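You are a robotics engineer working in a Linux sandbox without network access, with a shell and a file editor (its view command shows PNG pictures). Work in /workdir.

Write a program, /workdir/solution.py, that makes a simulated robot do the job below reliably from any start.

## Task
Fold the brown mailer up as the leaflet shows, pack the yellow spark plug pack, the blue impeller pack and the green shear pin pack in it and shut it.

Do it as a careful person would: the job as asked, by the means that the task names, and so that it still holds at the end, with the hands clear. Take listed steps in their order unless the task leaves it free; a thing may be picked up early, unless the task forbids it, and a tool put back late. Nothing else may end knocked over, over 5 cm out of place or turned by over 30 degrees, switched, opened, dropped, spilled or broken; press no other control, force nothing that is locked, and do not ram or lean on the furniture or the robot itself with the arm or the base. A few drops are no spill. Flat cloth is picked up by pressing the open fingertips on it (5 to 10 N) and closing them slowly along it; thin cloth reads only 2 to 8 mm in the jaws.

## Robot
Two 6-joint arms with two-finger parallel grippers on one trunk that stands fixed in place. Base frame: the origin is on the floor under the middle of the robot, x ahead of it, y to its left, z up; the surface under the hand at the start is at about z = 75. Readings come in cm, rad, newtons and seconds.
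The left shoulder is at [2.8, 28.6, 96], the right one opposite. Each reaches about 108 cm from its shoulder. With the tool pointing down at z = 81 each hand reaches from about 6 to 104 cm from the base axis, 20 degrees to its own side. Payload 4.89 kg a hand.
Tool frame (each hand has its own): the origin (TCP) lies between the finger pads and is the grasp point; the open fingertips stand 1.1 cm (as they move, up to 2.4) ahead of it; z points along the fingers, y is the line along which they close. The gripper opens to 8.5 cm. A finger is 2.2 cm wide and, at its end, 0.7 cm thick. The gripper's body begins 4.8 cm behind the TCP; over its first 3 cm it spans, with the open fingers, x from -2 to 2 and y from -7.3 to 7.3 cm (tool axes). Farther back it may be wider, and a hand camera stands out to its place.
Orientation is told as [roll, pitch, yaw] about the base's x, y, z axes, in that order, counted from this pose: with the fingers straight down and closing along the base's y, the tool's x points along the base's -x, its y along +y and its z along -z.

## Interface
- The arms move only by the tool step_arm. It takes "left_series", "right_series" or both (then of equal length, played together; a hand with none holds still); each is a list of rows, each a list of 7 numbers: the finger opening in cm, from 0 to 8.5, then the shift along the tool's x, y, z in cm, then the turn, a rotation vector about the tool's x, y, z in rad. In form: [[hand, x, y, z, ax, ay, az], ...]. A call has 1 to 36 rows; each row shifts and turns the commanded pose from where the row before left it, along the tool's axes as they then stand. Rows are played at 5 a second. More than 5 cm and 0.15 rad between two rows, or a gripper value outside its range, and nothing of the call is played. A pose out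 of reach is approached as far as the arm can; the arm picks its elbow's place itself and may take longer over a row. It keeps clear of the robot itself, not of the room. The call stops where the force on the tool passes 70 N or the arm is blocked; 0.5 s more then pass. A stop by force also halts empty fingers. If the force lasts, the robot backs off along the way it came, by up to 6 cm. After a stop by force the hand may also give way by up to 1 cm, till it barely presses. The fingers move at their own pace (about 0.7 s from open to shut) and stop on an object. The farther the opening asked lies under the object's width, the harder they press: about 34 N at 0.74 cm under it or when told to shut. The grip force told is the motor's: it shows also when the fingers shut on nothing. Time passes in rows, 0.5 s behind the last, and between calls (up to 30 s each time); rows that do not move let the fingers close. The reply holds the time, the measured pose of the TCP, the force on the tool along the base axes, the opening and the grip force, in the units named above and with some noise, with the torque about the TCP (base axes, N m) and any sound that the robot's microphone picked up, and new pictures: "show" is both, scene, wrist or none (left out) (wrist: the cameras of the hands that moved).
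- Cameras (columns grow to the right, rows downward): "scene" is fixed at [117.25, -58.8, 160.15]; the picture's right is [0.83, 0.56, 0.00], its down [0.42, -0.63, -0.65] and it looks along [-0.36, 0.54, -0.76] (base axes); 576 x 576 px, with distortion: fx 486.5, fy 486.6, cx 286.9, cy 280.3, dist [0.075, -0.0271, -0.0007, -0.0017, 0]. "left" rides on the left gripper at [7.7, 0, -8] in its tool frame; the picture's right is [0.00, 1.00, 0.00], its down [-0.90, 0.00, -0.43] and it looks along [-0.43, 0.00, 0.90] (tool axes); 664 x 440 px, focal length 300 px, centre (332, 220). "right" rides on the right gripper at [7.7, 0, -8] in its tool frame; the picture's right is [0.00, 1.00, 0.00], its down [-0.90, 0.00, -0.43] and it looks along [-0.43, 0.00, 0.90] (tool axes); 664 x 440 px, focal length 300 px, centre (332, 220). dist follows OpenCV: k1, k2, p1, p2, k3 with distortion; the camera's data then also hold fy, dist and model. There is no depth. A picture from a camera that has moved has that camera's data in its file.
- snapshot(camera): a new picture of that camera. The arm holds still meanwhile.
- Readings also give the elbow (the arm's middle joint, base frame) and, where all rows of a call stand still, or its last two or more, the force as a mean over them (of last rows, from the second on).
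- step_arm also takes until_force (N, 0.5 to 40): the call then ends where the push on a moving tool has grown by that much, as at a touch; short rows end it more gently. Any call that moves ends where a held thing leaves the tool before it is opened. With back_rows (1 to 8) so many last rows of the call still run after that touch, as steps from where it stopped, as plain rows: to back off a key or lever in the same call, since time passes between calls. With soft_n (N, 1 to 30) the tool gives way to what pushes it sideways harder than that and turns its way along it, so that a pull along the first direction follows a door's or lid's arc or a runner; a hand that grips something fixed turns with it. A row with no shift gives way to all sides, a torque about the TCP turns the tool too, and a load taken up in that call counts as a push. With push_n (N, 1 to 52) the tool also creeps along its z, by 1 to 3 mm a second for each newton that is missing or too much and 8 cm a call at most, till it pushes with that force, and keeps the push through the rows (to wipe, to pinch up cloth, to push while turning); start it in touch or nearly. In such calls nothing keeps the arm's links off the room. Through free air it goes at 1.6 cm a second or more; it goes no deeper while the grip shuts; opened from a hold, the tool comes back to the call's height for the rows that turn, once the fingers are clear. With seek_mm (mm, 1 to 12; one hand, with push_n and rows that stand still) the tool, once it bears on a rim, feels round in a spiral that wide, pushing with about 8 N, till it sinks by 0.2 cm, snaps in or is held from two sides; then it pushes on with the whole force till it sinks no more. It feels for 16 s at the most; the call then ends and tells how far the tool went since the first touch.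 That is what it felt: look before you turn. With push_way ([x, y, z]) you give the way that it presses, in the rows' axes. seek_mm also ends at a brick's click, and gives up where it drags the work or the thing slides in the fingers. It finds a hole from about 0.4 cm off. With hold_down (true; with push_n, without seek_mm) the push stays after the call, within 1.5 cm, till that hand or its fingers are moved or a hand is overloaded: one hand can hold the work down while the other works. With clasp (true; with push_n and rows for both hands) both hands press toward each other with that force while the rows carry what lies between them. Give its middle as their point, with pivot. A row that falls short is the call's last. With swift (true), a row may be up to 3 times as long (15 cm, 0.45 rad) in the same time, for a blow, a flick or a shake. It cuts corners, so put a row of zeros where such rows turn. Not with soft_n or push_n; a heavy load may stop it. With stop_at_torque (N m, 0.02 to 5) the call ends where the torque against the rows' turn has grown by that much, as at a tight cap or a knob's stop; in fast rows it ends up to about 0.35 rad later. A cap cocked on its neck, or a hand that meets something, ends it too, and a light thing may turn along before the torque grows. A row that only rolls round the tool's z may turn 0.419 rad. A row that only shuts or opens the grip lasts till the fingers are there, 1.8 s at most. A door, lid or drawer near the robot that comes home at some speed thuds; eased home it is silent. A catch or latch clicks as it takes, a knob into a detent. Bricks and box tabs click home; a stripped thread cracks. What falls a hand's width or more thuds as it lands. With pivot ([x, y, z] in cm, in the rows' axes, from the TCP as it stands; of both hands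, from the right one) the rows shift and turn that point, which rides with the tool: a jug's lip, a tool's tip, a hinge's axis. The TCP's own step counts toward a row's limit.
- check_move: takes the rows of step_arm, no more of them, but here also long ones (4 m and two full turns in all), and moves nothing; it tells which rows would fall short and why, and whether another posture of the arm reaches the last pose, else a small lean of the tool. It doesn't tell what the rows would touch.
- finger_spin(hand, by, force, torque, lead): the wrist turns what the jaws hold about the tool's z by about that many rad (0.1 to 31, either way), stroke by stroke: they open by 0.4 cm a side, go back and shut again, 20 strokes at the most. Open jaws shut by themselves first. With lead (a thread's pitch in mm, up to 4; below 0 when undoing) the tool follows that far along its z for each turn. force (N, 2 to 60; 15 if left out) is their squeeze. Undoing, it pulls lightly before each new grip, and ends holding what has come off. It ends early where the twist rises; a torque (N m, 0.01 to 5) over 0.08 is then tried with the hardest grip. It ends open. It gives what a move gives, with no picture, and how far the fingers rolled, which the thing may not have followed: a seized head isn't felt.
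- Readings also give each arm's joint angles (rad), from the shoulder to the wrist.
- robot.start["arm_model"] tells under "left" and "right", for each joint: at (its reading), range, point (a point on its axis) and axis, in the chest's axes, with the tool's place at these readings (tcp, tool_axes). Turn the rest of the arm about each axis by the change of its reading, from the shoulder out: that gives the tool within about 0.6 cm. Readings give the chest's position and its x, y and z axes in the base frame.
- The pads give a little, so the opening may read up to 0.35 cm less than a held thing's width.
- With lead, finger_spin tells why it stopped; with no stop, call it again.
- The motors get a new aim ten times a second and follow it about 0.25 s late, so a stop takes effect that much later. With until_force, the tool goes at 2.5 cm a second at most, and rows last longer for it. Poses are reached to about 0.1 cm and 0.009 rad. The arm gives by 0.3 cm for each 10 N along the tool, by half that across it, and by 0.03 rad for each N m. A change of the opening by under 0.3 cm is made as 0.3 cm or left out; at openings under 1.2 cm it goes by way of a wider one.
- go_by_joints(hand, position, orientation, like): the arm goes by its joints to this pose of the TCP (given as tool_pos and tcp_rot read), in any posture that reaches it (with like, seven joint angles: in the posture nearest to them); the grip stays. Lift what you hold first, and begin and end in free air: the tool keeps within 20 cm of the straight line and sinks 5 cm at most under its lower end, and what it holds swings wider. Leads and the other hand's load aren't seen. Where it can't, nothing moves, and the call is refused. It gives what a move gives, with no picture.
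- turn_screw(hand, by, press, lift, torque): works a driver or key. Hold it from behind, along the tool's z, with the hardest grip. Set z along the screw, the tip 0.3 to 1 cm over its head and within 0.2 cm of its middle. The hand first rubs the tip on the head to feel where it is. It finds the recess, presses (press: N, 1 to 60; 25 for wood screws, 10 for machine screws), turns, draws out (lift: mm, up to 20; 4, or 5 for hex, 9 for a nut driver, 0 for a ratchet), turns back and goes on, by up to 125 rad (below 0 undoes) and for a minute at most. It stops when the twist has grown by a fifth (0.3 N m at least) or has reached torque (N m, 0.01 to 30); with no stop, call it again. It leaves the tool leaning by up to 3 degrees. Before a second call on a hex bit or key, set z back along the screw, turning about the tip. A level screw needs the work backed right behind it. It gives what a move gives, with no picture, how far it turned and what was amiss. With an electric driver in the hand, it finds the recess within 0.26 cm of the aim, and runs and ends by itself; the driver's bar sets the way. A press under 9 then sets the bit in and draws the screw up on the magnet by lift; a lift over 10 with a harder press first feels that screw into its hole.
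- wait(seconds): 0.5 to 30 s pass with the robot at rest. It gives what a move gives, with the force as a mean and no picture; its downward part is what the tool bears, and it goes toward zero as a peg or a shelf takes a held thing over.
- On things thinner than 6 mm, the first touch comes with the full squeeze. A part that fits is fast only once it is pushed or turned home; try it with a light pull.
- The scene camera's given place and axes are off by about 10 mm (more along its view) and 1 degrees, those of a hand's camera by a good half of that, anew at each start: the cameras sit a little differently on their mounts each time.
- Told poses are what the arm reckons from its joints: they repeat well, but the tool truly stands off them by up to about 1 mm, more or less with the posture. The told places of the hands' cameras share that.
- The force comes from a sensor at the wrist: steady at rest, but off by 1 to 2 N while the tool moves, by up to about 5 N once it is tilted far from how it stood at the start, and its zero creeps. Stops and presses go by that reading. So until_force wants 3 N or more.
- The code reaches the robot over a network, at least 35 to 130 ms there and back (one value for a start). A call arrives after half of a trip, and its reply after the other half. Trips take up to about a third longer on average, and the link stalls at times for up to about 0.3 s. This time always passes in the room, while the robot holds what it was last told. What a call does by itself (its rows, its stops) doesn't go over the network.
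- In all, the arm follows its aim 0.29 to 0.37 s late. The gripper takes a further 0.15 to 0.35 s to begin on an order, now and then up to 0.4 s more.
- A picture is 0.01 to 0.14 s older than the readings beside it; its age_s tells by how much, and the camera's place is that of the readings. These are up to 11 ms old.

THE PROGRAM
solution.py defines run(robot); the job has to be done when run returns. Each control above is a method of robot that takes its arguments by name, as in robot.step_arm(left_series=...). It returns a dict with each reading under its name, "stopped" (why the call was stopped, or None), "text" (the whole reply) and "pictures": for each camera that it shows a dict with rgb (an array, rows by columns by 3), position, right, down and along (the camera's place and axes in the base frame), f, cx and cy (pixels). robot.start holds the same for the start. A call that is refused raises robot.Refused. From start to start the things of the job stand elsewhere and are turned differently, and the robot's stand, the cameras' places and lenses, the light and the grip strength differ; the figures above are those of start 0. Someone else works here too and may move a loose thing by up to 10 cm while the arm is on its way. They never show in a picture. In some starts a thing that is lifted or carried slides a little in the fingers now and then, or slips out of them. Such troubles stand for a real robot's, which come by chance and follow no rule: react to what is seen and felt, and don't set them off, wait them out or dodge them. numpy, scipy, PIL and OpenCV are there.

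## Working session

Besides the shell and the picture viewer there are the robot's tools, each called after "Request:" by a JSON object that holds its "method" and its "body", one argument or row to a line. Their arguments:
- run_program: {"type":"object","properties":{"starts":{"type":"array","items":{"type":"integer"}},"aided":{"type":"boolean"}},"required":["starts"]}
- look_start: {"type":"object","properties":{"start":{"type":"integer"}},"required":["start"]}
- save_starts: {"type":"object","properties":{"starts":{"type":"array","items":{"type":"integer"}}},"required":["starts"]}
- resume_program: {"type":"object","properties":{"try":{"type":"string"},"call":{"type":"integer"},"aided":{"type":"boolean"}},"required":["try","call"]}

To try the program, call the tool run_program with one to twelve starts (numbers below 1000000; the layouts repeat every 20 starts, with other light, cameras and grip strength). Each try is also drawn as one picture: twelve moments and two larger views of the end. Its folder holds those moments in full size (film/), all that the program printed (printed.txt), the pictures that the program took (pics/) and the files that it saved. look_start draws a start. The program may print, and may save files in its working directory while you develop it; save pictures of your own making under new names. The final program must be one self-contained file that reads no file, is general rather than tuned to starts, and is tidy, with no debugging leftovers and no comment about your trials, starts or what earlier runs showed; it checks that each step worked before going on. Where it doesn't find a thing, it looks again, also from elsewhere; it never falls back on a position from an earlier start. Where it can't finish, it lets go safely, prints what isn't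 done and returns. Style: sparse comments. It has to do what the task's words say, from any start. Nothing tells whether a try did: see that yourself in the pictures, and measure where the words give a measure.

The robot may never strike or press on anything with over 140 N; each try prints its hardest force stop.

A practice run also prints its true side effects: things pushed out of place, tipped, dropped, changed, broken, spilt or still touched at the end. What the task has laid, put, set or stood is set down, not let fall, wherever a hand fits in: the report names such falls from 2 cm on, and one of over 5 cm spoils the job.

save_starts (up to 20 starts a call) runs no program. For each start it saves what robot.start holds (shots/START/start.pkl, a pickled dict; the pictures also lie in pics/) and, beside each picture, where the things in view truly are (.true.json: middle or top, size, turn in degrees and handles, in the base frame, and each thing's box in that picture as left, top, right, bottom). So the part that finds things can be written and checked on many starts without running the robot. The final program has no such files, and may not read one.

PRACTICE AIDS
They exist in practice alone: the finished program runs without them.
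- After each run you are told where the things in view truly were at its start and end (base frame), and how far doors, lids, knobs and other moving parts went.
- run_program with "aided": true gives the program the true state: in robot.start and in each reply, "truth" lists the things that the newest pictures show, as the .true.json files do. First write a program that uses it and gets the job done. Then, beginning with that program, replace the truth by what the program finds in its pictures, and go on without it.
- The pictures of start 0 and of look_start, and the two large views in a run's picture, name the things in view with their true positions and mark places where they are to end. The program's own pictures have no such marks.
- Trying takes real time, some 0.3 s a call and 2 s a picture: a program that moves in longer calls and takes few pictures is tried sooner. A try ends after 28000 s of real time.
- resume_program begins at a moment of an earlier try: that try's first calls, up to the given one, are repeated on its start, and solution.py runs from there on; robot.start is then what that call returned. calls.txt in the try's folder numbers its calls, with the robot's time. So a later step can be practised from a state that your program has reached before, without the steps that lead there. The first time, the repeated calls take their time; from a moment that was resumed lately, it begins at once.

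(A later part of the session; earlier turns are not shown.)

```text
truly, parts that move: brown mailer back wall turns from 90 (shut) to 0 (open) degrees: -0 at the start, -0 to 91.2 on the way, 91.2 at the end; brown mailer left outer wall turns from 90 (shut) to 0 (open) degrees: 0 at the start, 0 to 90.4 on the way, 89.6 at the end; brown mailer front wall turns from 90 (shut) to 0 (open) degrees: 0 at the start, 0 to 144.9 on the way, 89.1 at the end; brown mailer left back ear turns from 90 (shut) to 0 (open) degrees: 0 at the start, -24.7 to 147.3 on the way, 89.6 at the end; brown mailer left wall top turns from 90 (shut) to 0 (open) degrees: 0 at the start, -0.5 to 88.7 on the way, 80.6 at the end; brown mailer left front ear turns from 90 (shut) to 0 (open) degrees: -0 at the start, -23.7 to 149.6 on the way, 89.5 at the end; brown mailer right outer wall turns from 90 (shut) to 0 (open) degrees: 0 at the start, 0 to 90.4 on the way, 89.6 at the end; brown mailer right front ear turns from 90 (shut) to 0 (open) degrees: -0 at the start, -23.7 to 150 on the way, 89.5 at the end
the mailer is packed and shut

start 237: the program ran to its end; ended at 540 s after 278 calls; force stops 0; side effects: none; picture: runs/080_start237/film.png
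truly, at the start (base frame, cm): brown mailer middle [54.2, 7.0, 75.1], turned -53.0 degrees; yellow spark plug pack middle [51.6, -21.2, 77.1], turned 81.0 degrees; brown mailer inside top [54.5, 7.2, 75.3], turned -53.0 degrees; blue impeller pack middle [58.5, -22.3, 77.2], turned 81.0 degrees; green shear pin pack middle [66.4, -23.6, 76.9], turned 81.0 degrees; brown mailer left back ear middle [53.8, 22.6, 75.1], turned to 0.0 degrees (shut 90.0, open 0.0); brown mailer left outer wall middle [46.0, 17.7, 75.1], turned to 0.0 degrees (shut 90.0, open 0.0); brown mailer back wall middle [61.6, 12.6, 75.1], turned to -0.0 degrees (shut 90.0, open 0.0); brown mailer left wall top middle [43.9, 20.5, 75.1], turned to 0.0 degrees (shut 90.0, open 0.0); brown mailer left inner wall middle [41.9, 23.2, 75.1], turned to 0.0 degrees (shut 90.0, open 0.0); brown mailer left lid wing middle [62.0, 27.3, 75.1], turned to 0.0 degrees (shut 90.0, open 0.0); brown mailer left front ear middle [39.2, 11.6, 75.1], turned to -0.0 degrees (shut 90.0, open 0.0); brown mailer lid middle [68.9, 18.1, 75.1], turned to -0.0 degrees (shut 90.0, open 0.0); used spark plug middle [67.4, -54.5, 79.4], turned 180.0 degrees; brown mailer front wall middle [46.8, 1.4, 75.1], turned to 0.0 degrees (shut 90.0, open 0.0); spares board middle [60.0, -22.6, 75.4], turned 81.0 degrees
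truly, at the end (base frame, cm): brown mailer right wall top middle [59.1, 4.4, 81.5], turned to 81.6 degrees (shut 90.0, open 0.0); brown mailer left wall top middle [64.9, 23.5, 81.5], turned to 85.2 degrees (shut 90.0, open 0.0); brown mailer right outer wall middle [59.0, 4.1, 78.3], turned to 89.6 degrees (shut 90.0, open 0.0); brown mailer right lid wing middle [59.3, 5.1, 79.0], turned to 89.0 degrees (shut 90.0, open 0.0); brown mailer right inner wall middle [59.2, 4.7, 78.4], turned to 97.7 degrees (shut 90.0, open 0.0); brown mailer left outer wall middle [65.0, 23.9, 78.3], turned to 89.6 degrees (shut 90.0, open 0.0); brown mailer left lid wing middle [64.7, 22.8, 79.0], turned to 89.0 degrees (shut 90.0, open 0.0); brown mailer left inner wall middle [64.8, 23.2, 78.4], turned to 94.1 degrees (shut 90.0, open 0.0); spares board middle [60.0, -22.6, 75.4], turned 81.0 degrees; brown mailer lid middle [62.0, 14.0, 81.3], turned to 89.9 degrees (shut 90.0, open 0.0); brown mailer tuck flap middle [56.4, 15.7, 78.4], turned to 89.8 degrees (shut 90.0, open 0.0); brown mailer front wall middle [56.1, 15.8, 78.3], turned to 89.1 degrees (shut 90.0, open 0.0); brown mailer back wall middle [67.8, 12.2, 78.3], turned to 91.2 degrees (shut 90.0, open 0.0)
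truly, parts that move: brown mailer left back ear turns from 90 (shut) to 0 (open) degrees: 0 at the start, -22.8 to 149.7 on the way, 89.6 at the end; brown mailer left outer wall turns from 90 (shut) to 0 (open) degrees: 0 at the start, 0 to 90.4 on the way, 89.6 at the end; brown mailer back wall turns from 90 (shut) to 0 (open) degrees: -0 at the start, -0 to 145.8 on the way, 91.2 at the end; brown mailer left wall top turns from 90 (shut) to 0 (open) degrees: 0 at the start, -0.5 to 86.1 on the way, 85.2 at the end; brown mailer left inner wall turns from 90 (shut) to 0 (open) degrees: 0 at the start, 0 to 110.9 on the way, 94.1 at the end; brown mailer left lid wing turns from 90 (shut) to 0 (open) degrees: 0 at the start, 0 to 90.4 on the way, 89 at the end; brown mailer left front ear turns from 90 (shut) to 0 (open) degrees: -0 at the start, -27.9 to 146.6 on the way, 89.5 at the end; brown mailer lid turns from 90 (shut) to 0 (open) degrees: -0 at the start, -0 to 89.9 on the way, 89.9 at the end
the mailer is packed and shut

start 238: the program ran to its end; ended at 539 s after 282 calls; force stops 0; side effects: none; picture: runs/080_start238/film.png
truly, at the start (base frame, cm): brown mailer middle [48.0, 20.0, 75.1], turned -105.0 degrees; yellow spark plug pack middle [58.1, -11.2, 77.1], turned -69.0 degrees; brown mailer inside top [48.4, 19.9, 75.3], turned -105.0 degrees; blue impeller pack middle [51.6, -13.7, 77.2], turned -69.0 degrees; green shear pin pack middle [44.1, -16.6, 76.9], turned -69.0 degrees; brown mailer left back ear middle [60.2, 29.9, 75.1], turned to 0.0 degrees (shut 90.0, open 0.0); brown mailer left outer wall middle [51.6, 33.0, 75.1], turned to 0.0 degrees (shut 90.0, open 0.0); brown mailer left wall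 top middle [52.5, 36.4, 75.1], turned to 0.0 degrees (shut 90.0, open 0.0); brown mailer left inner wall middle [53.4, 39.7, 75.1], turned to 0.0 degrees (shut 90.0, open 0.0); brown mailer left lid wing middle [68.9, 26.2, 75.1], turned to 0.0 degrees (shut 90.0, open 0.0); brown mailer back wall middle [57.0, 17.6, 75.1], turned to -0.0 degrees (shut 90.0, open 0.0); brown mailer left front ear middle [42.5, 34.7, 75.1], turned to -0.0 degrees (shut 90.0, open 0.0); brown mailer lid middle [65.8, 15.1, 75.1], turned to -0.0 degrees (shut 90.0, open 0.0); spares board middle [50.2, -14.2, 75.4], turned -69.0 degrees; brown mailer front wall middle [39.1, 22.5, 75.1], turned to 0.0 degrees (shut 90.0, open 0.0); brown mailer right lid wing middle [62.8, 4.0, 75.1], turned to 0.0 degrees (shut 90.0, open 0.0)
truly, at the end (base frame, cm): spares board middle [50.2, -14.2, 75.4], turned -69.0 degrees; brown mailer right wall top middle [58.2, 4.4, 81.5], turned to 81.2 degrees (shut 90.0, open 0.0); brown mailer left wall top middle [64.0, 23.6, 81.5], turned to 84.8 degrees (shut 90.0, open 0.0); brown mailer right outer wall middle [58.1, 4.1, 78.3], turned to 89.6 degrees (shut 90.0, open 0.0); brown mailer left outer wall middle [64.1, 23.9, 78.3], turned to 89.6 degrees (shut 90.0, open 0.0); brown mailer right inner wall middle [58.3, 4.7, 78.5], turned to 98.1 degrees (shut 90.0, open 0.0); brown mailer right lid wing middle [58.4, 5.1, 79.0], turned to 89.0 degrees (shut 90.0, open 0.0); brown mailer left lid wing middle [63.7, 22.8, 79.0], turned to 89.0 degrees (shut 90.0, open 0.0); brown mailer left inner wall middle [63.9, 23.2, 78.4], turned to 94.5 degrees (shut 90.0, open 0.0); brown mailer lid middle [61.1, 14.0, 81.3], turned to 90.2 degrees (shut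 90.0, open 0.0); brown mailer tuck flap middle [55.4, 15.7, 78.3], turned to 89.4 degrees (shut 90.0, open 0.0); brown mailer front wall middle [55.2, 15.8, 78.3], turned to 89.1 degrees (shut 90.0, open 0.0); brown mailer back wall middle [66.9, 12.2, 78.3], turned to 91.2 degrees (shut 90.0, open 0.0); mailer leaflet middle [95.1, 13.9, 88.3], turned -104.0 degrees; used spark plug middle [67.4, -44.5, 79.4], turned 180.0 degrees; spark plug block middle [67.4, -44.5, 76.5], turned 180.0 degrees
truly, parts that move: brown mailer left back ear turns from 90 (shut) to 0 (open) degrees: 0 at the start, -24.5 to 149.9 on the way, 89.6 at the end; brown mailer left outer wall turns from 90 (shut) to 0 (open) degrees: 0 at the start, 0 to 90.4 on the way, 89.6 at the end; brown mailer left wall top turns from 90 (shut) to 0 (open) degrees: 0 at the start, -0.5 to 85.6 on the way, 84.8 at the end; brown mailer left inner wall turns from 90 (shut) to 0 (open) degrees: 0 at the start, 0 to 111.6 on the way, 94.5 at the end; brown mailer left lid wing turns from 90 (shut) to 0 (open) degrees: 0 at the start, 0 to 89.7 on the way, 89 at the end; brown mailer back wall turns from 90 (shut) to 0 (open) degrees: -0 at the start, -0 to 91.2 on the way, 91.2 at the end; brown mailer left front ear turns from 90 (shut) to 0 (open) degrees: -0 at the start, -19.8 to 148.2 on the way, 89.5 at the end; brown mailer lid turns from 90 (shut) to 0 (open) degrees: -0 at the start, -0 to 90.2 on the way, 90.2 at the end
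the mailer is packed and shut

start 239: the program ran to its end; ended at 548 s after 285 calls; force stops 0; side effects: none; picture: runs/080_start239/film.png
truly, at the start (base frame, cm): brown mailer middle [46.5, 17.9, 75.1], turned -52.0 degrees; yellow spark plug pack middle [47.6, -12.5, 77.1], turned 57.0 degrees; brown mailer inside top [46.8, 18.2, 75.3], turned -52.0 degrees; blue impeller pack middle [53.4, -16.3, 77.2], turned 57.0 degrees; green shear pin pack middle [60.1, -20.7, 76.9], turned 57.0 degrees; brown mailer back wall middle [53.8, 23.7, 75.1], turned to -0.0 degrees (shut 90.0, open 0.0); brown mailer lid middle [60.9, 29.4, 75.1], turned to 0.0 degrees (shut 90.0, open 0.0); brown mailer right back ear middle [61.6, 13.7, 75.1], turned to 0.0 degrees (shut 90.0, open 0.0); spares board middle [54.6, -17.1, 75.4], turned 57.0 degrees; brown mailer right lid wing middle [68.2, 20.4, 75.1], turned to 0.0 degrees (shut 90.0, open 0.0); brown mailer left back ear middle [45.8, 33.6, 75.1], turned to 0.0 degrees (shut 90.0, open 0.0); brown mailer right outer wall middle [54.9, 7.4, 75.1], turned to 0.0 degrees (shut 90.0, open 0.0); brown mailer left lid wing middle [53.9, 38.5, 75.1], turned to 0.0 degrees (shut 90.0, open 0.0); brown mailer tuck flap middle [67.8, 34.8, 75.1], turned to -0.0 degrees (shut 90.0, open 0.0); brown mailer left outer wall middle [38.1, 28.5, 75.1], turned to 0.0 degrees (shut 90.0, open 0.0); brown mailer right wall top middle [57.0, 4.6, 75.1], turned to 0.0 degrees (shut 90.0, open 0.0)
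truly, at the end (base frame, cm): brown mailer right wall top middle [53.8, 0.3, 81.5], turned to 88.2 degrees (shut 90.0, open 0.0); brown mailer left wall top middle [59.7, 19.5, 81.5], turned to 78.1 degrees (shut 90.0, open 0.0); spares board middle [54.6, -17.1, 75.4], turned 57.0 degrees; brown mailer right outer wall middle [53.7, 0.0, 78.3], turned to 89.6 degrees (shut 90.0, open 0.0); brown mailer left outer wall middle [59.8, 19.8, 78.3], turned to 89.7 degrees (shut 90.0, open 0.0); brown mailer right lid wing middle [54.0, 1.1, 79.0], turned to 89.0 degrees (shut 90.0, open 0.0); brown mailer right inner wall middle [53.9, 0.7, 78.4], turned to 91.2 degrees (shut 90.0, open 0.0); brown mailer left lid wing middle [59.4, 18.7, 79.0], turned to 89.0 degrees (shut 90.0, open 0.0); brown mailer left inner wall middle [59.6, 19.1, 78.5], turned to 101.1 degrees (shut 90.0, open 0.0); brown mailer lid middle [56.8, 9.9, 81.4], turned to 89.7 degrees (shut 90.0, open 0.0); brown mailer tuck flap middle [51.1, 11.6, 78.5], turned to 90.0 degrees (shut 90.0, open 0.0); brown mailer front wall middle [50.8, 11.7, 78.3], turned to 89.2 degrees (shut 90.0, open 0.0); brown mailer back wall middle [62.6, 8.1, 78.3], turned to 91.2 degrees (shut 90.0, open 0.0); mailer leaflet middle [90.6, 10.5, 88.3], turned -87.0 degrees; used spark plug middle [62.4, -49.5, 79.4], turned 180.0 degrees; spark plug block middle [62.4, -49.5, 76.5], turned 180.0 degrees
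truly, parts that move: brown mailer back wall turns from 90 (shut) to 0 (open) degrees: -0 at the start, -0 to 146.4 on the way, 91.2 at the end; brown mailer lid turns from 90 (shut) to 0 (open) degrees: 0 at the start, 0 to 89.7 on the way, 89.7 at the end; brown mailer right back ear turns from 90 (shut) to 0 (open) degrees: 0 at the start, -22.8 to 149 on the way, 89.6 at the end; brown mailer right lid wing turns from 90 (shut) to 0 (open) degrees: 0 at the start, 0 to 89.3 on the way, 89 at the end; brown mailer left back ear turns from 90 (shut) to 0 (open) degrees: 0 at the start, -24.5 to 148.2 on the way, 89.6 at the end; brown mailer right outer wall turns from 90 (shut) to 0 (open) degrees: 0 at the start, 0 to 90.4 on the way, 89.6 at the end; brown mailer left lid wing turns from 90 (shut) to 0 (open) degrees: 0 at the start, 0 to 90.1 on the way, 89 at the end; brown mailer tuck flap turns from 90 (shut) to 0 (open) degrees: -0 at the start, -1 to 110.8 on the way, 90 at the end
the mailer is packed and shut
```

```bash
cd /workdir && ls -d runs/080_start* && for d in runs/080_start*; do echo $d $(ls $d/pics/*.png | wc -l); ls $d/pics/*.png | tail -14 | xargs -n1 basename | tr '\n' ' '; echo; done; wc -l solution.py; python3 -c "import ast;ast.parse(open('solution.py').read());print('ok')"; grep -nE "open\(|truth|pickle|imwrite|\.save\(" solution.py
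```

```text
runs/080_start220
runs/080_start223
runs/080_start226
runs/080_start227
runs/080_start231
runs/080_start232
runs/080_start234
runs/080_start235
runs/080_start236
runs/080_start237
runs/080_start238
runs/080_start239
runs/080_start220 138
451_left.png 456_left.png 466_right.png 467_left.png 470_right.png 471_left.png 482_right.png 483_left.png 492_right.png 493_left.png 504_right.png 505_left.png 508_right.png 519_right.png 
runs/080_start223 59
260_right.png 261_left.png 268_right.png 274_left.png 283_right.png 284_left.png 288_right.png 289_left.png 299_right.png 300_left.png 310_right.png 311_left.png 322_right.png 323_left.png 
runs/080_start226 59
255_right.png 256_left.png 264_right.png 269_left.png 279_right.png 280_left.png 283_right.png 284_left.png 295_right.png 296_left.png 306_right.png 307_left.png 318_right.png 319_left.png 
runs/080_start227 67
306_right.png 307_left.png 315_right.png 320_left.png 329_right.png 330_left.png 334_right.png 335_left.png 345_right.png 346_left.png 356_right.png 357_left.png 368_right.png 369_left.png 
runs/080_start231 61
265_right.png 266_left.png 274_right.png 279_left.png 289_right.png 290_left.png 293_right.png 294_left.png 305_right.png 306_left.png 316_right.png 317_left.png 328_right.png 329_left.png 
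runs/080_start232 61
266_right.png 267_left.png 274_right.png 280_left.png 289_right.png 290_left.png 293_right.png 294_left.png 305_right.png 306_left.png 316_right.png 317_left.png 328_right.png 329_left.png 
runs/080_start234 59
255_right.png 256_left.png 263_right.png 269_left.png 278_right.png 279_left.png 282_right.png 283_left.png 294_right.png 295_left.png 305_right.png 306_left.png 317_right.png 318_left.png 
runs/080_start235 59
257_right.png 258_left.png 266_right.png 271_left.png 281_right.png 282_left.png 285_right.png 286_left.png 297_right.png 298_left.png 308_right.png 309_left.png 320_right.png 321_left.png 
runs/080_start236 59
258_right.png 259_left.png 266_right.png 271_left.png 281_right.png 282_left.png 285_right.png 286_left.png 297_right.png 298_left.png 308_right.png 309_left.png 320_right.png 321_left.png 
runs/080_start237 60
256_right.png 257_left.png 265_right.png 270_left.png 280_right.png 281_left.png 284_right.png 285_left.png 296_right.png 297_left.png 307_right.png 308_left.png 319_right.png 320_left.png 
runs/080_start238 59
260_right.png 261_left.png 269_right.png 274_left.png 284_right.png 285_left.png 288_right.png 289_left.png 300_right.png 301_left.png 311_right.png 312_left.png 323_right.png 324_left.png 
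runs/080_start239 59
263_right.png 264_left.png 271_right.png 277_left.png 286_right.png 287_left.png 290_right.png 291_left.png 302_right.png 303_left.png 313_right.png 314_left.png 325_right.png 326_left.png 
1362 solution.py
ok
```

```bash
cd /workdir && cat > /tmp/sheet80.py <<'E'
import glob, cv2, numpy as np
ds=sorted(glob.glob('runs/080_start*'))
def sheet(idx,name):
    ims=[]
    for d in ds:
        p=sorted(glob.glob(d+'/pics/*.png'))
        if d.endswith('220'): p=p[:-2]
        im=cv2.imread(p[idx]); im=cv2.resize(im,(498,330))
        cv2.putText(im,d[-3:],(5,22),0,0.8,(0,0,255),2)
        ims.append(im)
    cv2.imwrite(name,np.vstack([np.hstack(ims[i:i+3]) for i in range(0,12,3)]))
sheet(-10,'/tmp/s80_open.png'); sheet(-2,'/tmp/s80_shut.png')
E
python3 /tmp/sheet80.py; for d in runs/080_start*; do echo == $d; cat $d/printed.txt | tail -5; done
```

```text
== runs/080_start220
the mailer is packed and shut
== runs/080_start223
the mailer is packed and shut
== runs/080_start226
the mailer is packed and shut
== runs/080_start227
packing the yellow spark plug pack: stopped in row 6 (right hand): the held thing left the tool; the commanded pose is now the measured one
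the mailer is packed and shut
== runs/080_start231
the mailer is packed and shut
== runs/080_start232
the mailer is packed and shut
== runs/080_start234
the mailer is packed and shut
== runs/080_start235
the mailer is packed and shut
== runs/080_start236
the mailer is packed and shut
== runs/080_start237
the mailer is packed and shut
== runs/080_start238
the mailer is packed and shut
== runs/080_start239
the mailer is packed and shut
```

View /tmp/s80_open.png

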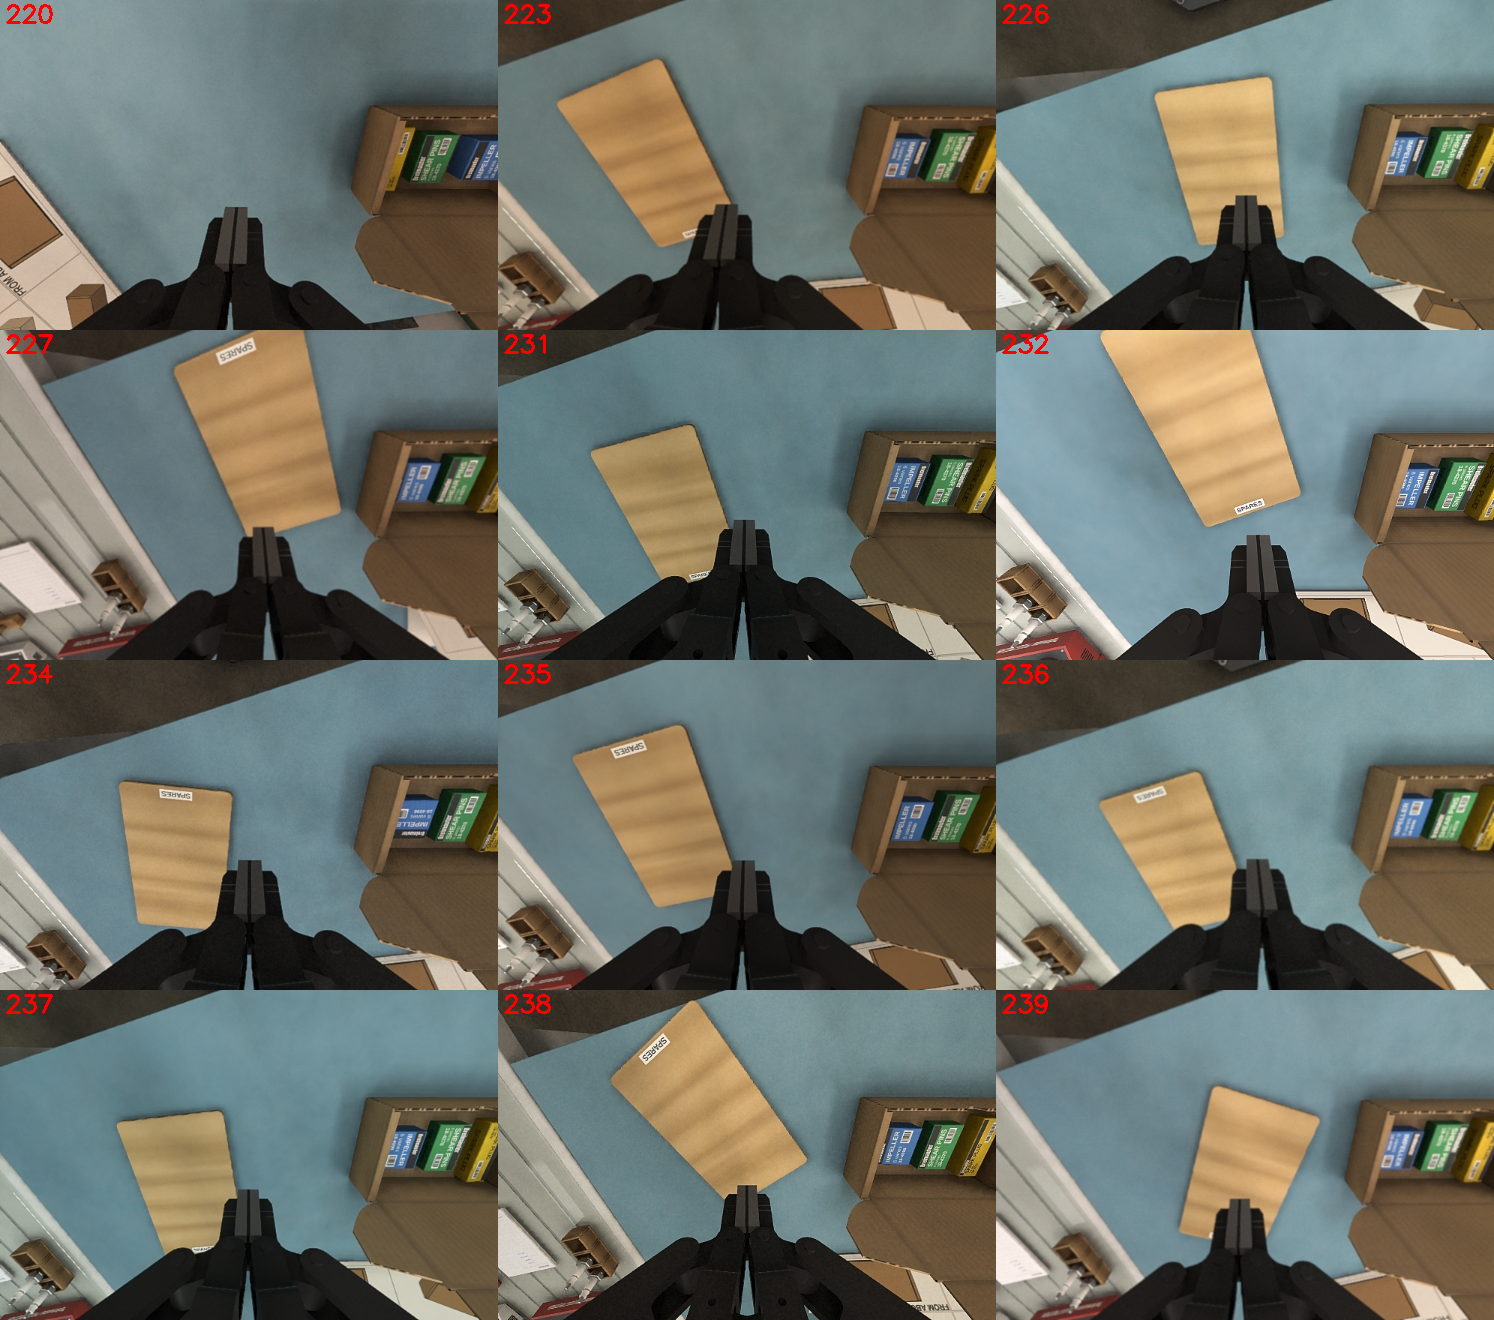

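View /tmp/s80_shut.png

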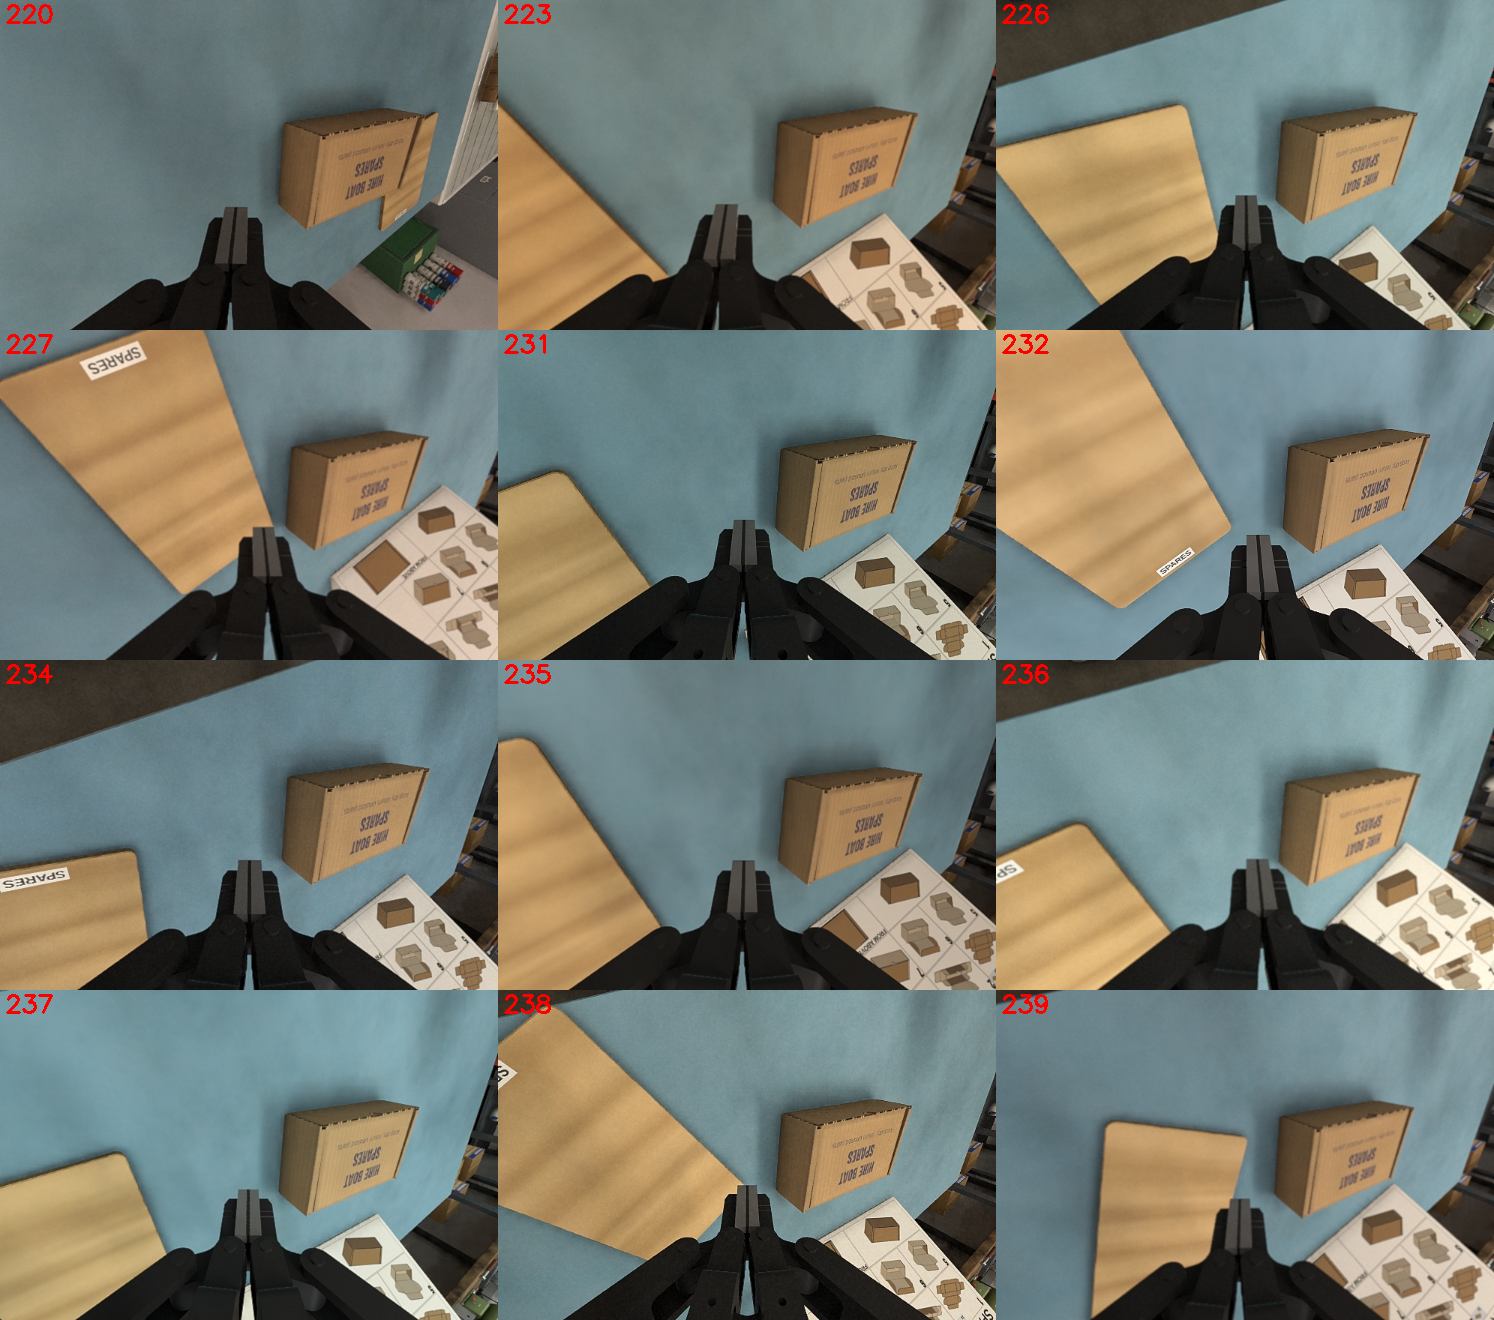

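```bash
cd /workdir && python3 -c "
import cv2,numpy as np
d='runs/080_start227/pics/'
a=[cv2.imread(d+n) for n in ('320_left.png','330_left.png','315_right.png','369_left.png')]
cv2.imwrite('/tmp/s227.png',np.vstack([np.hstack(a[:2]),np.hstack(a[2:])]))"; ls runs/080_start227
```

```text
calls.txt
film
film.png
pics
printed.txt
solution.py
```

View /tmp/s227.png

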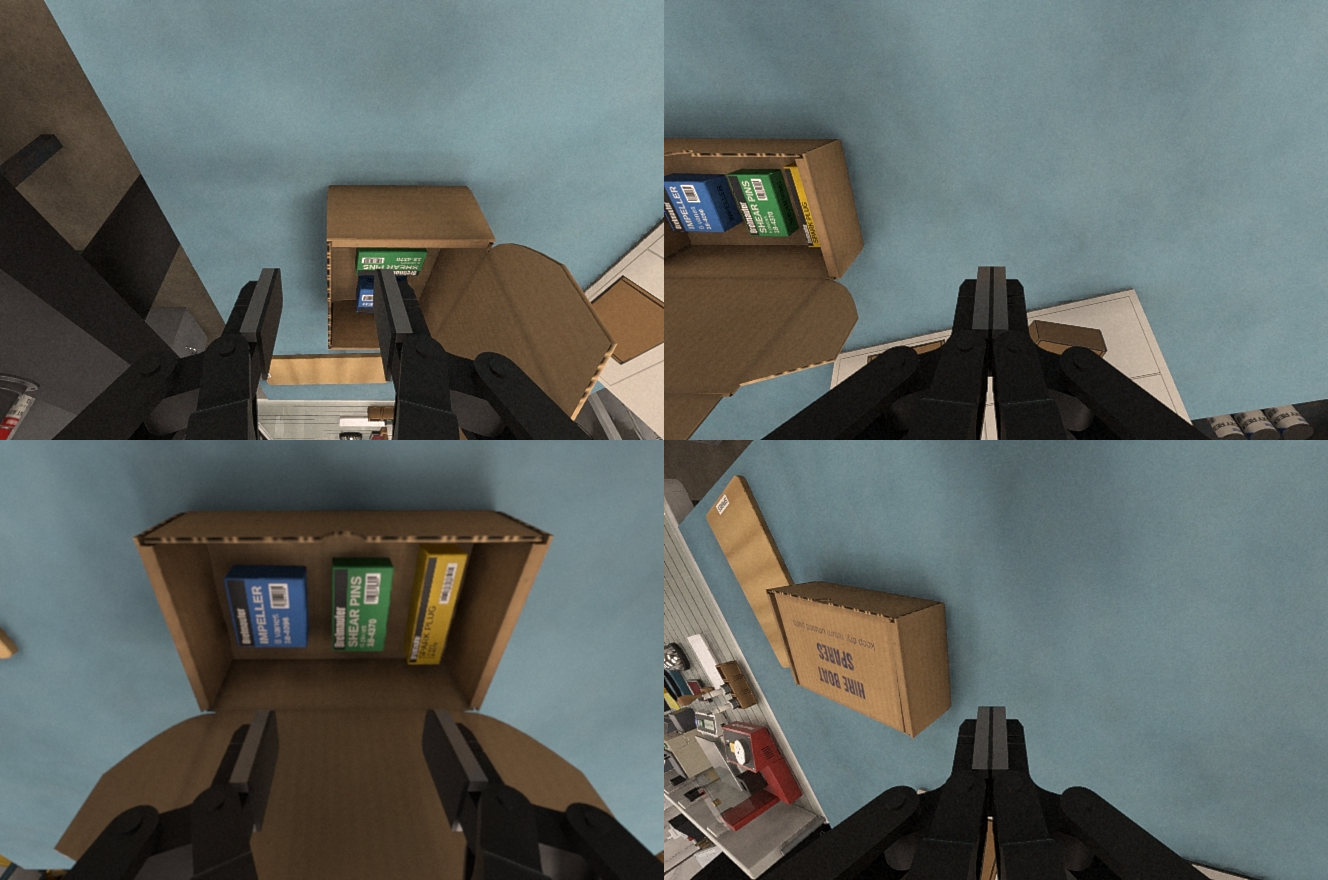

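```bash
cd /workdir && cmp solution.py runs/080_start227/solution.py && echo same as tried
```

```text
same as tried
```

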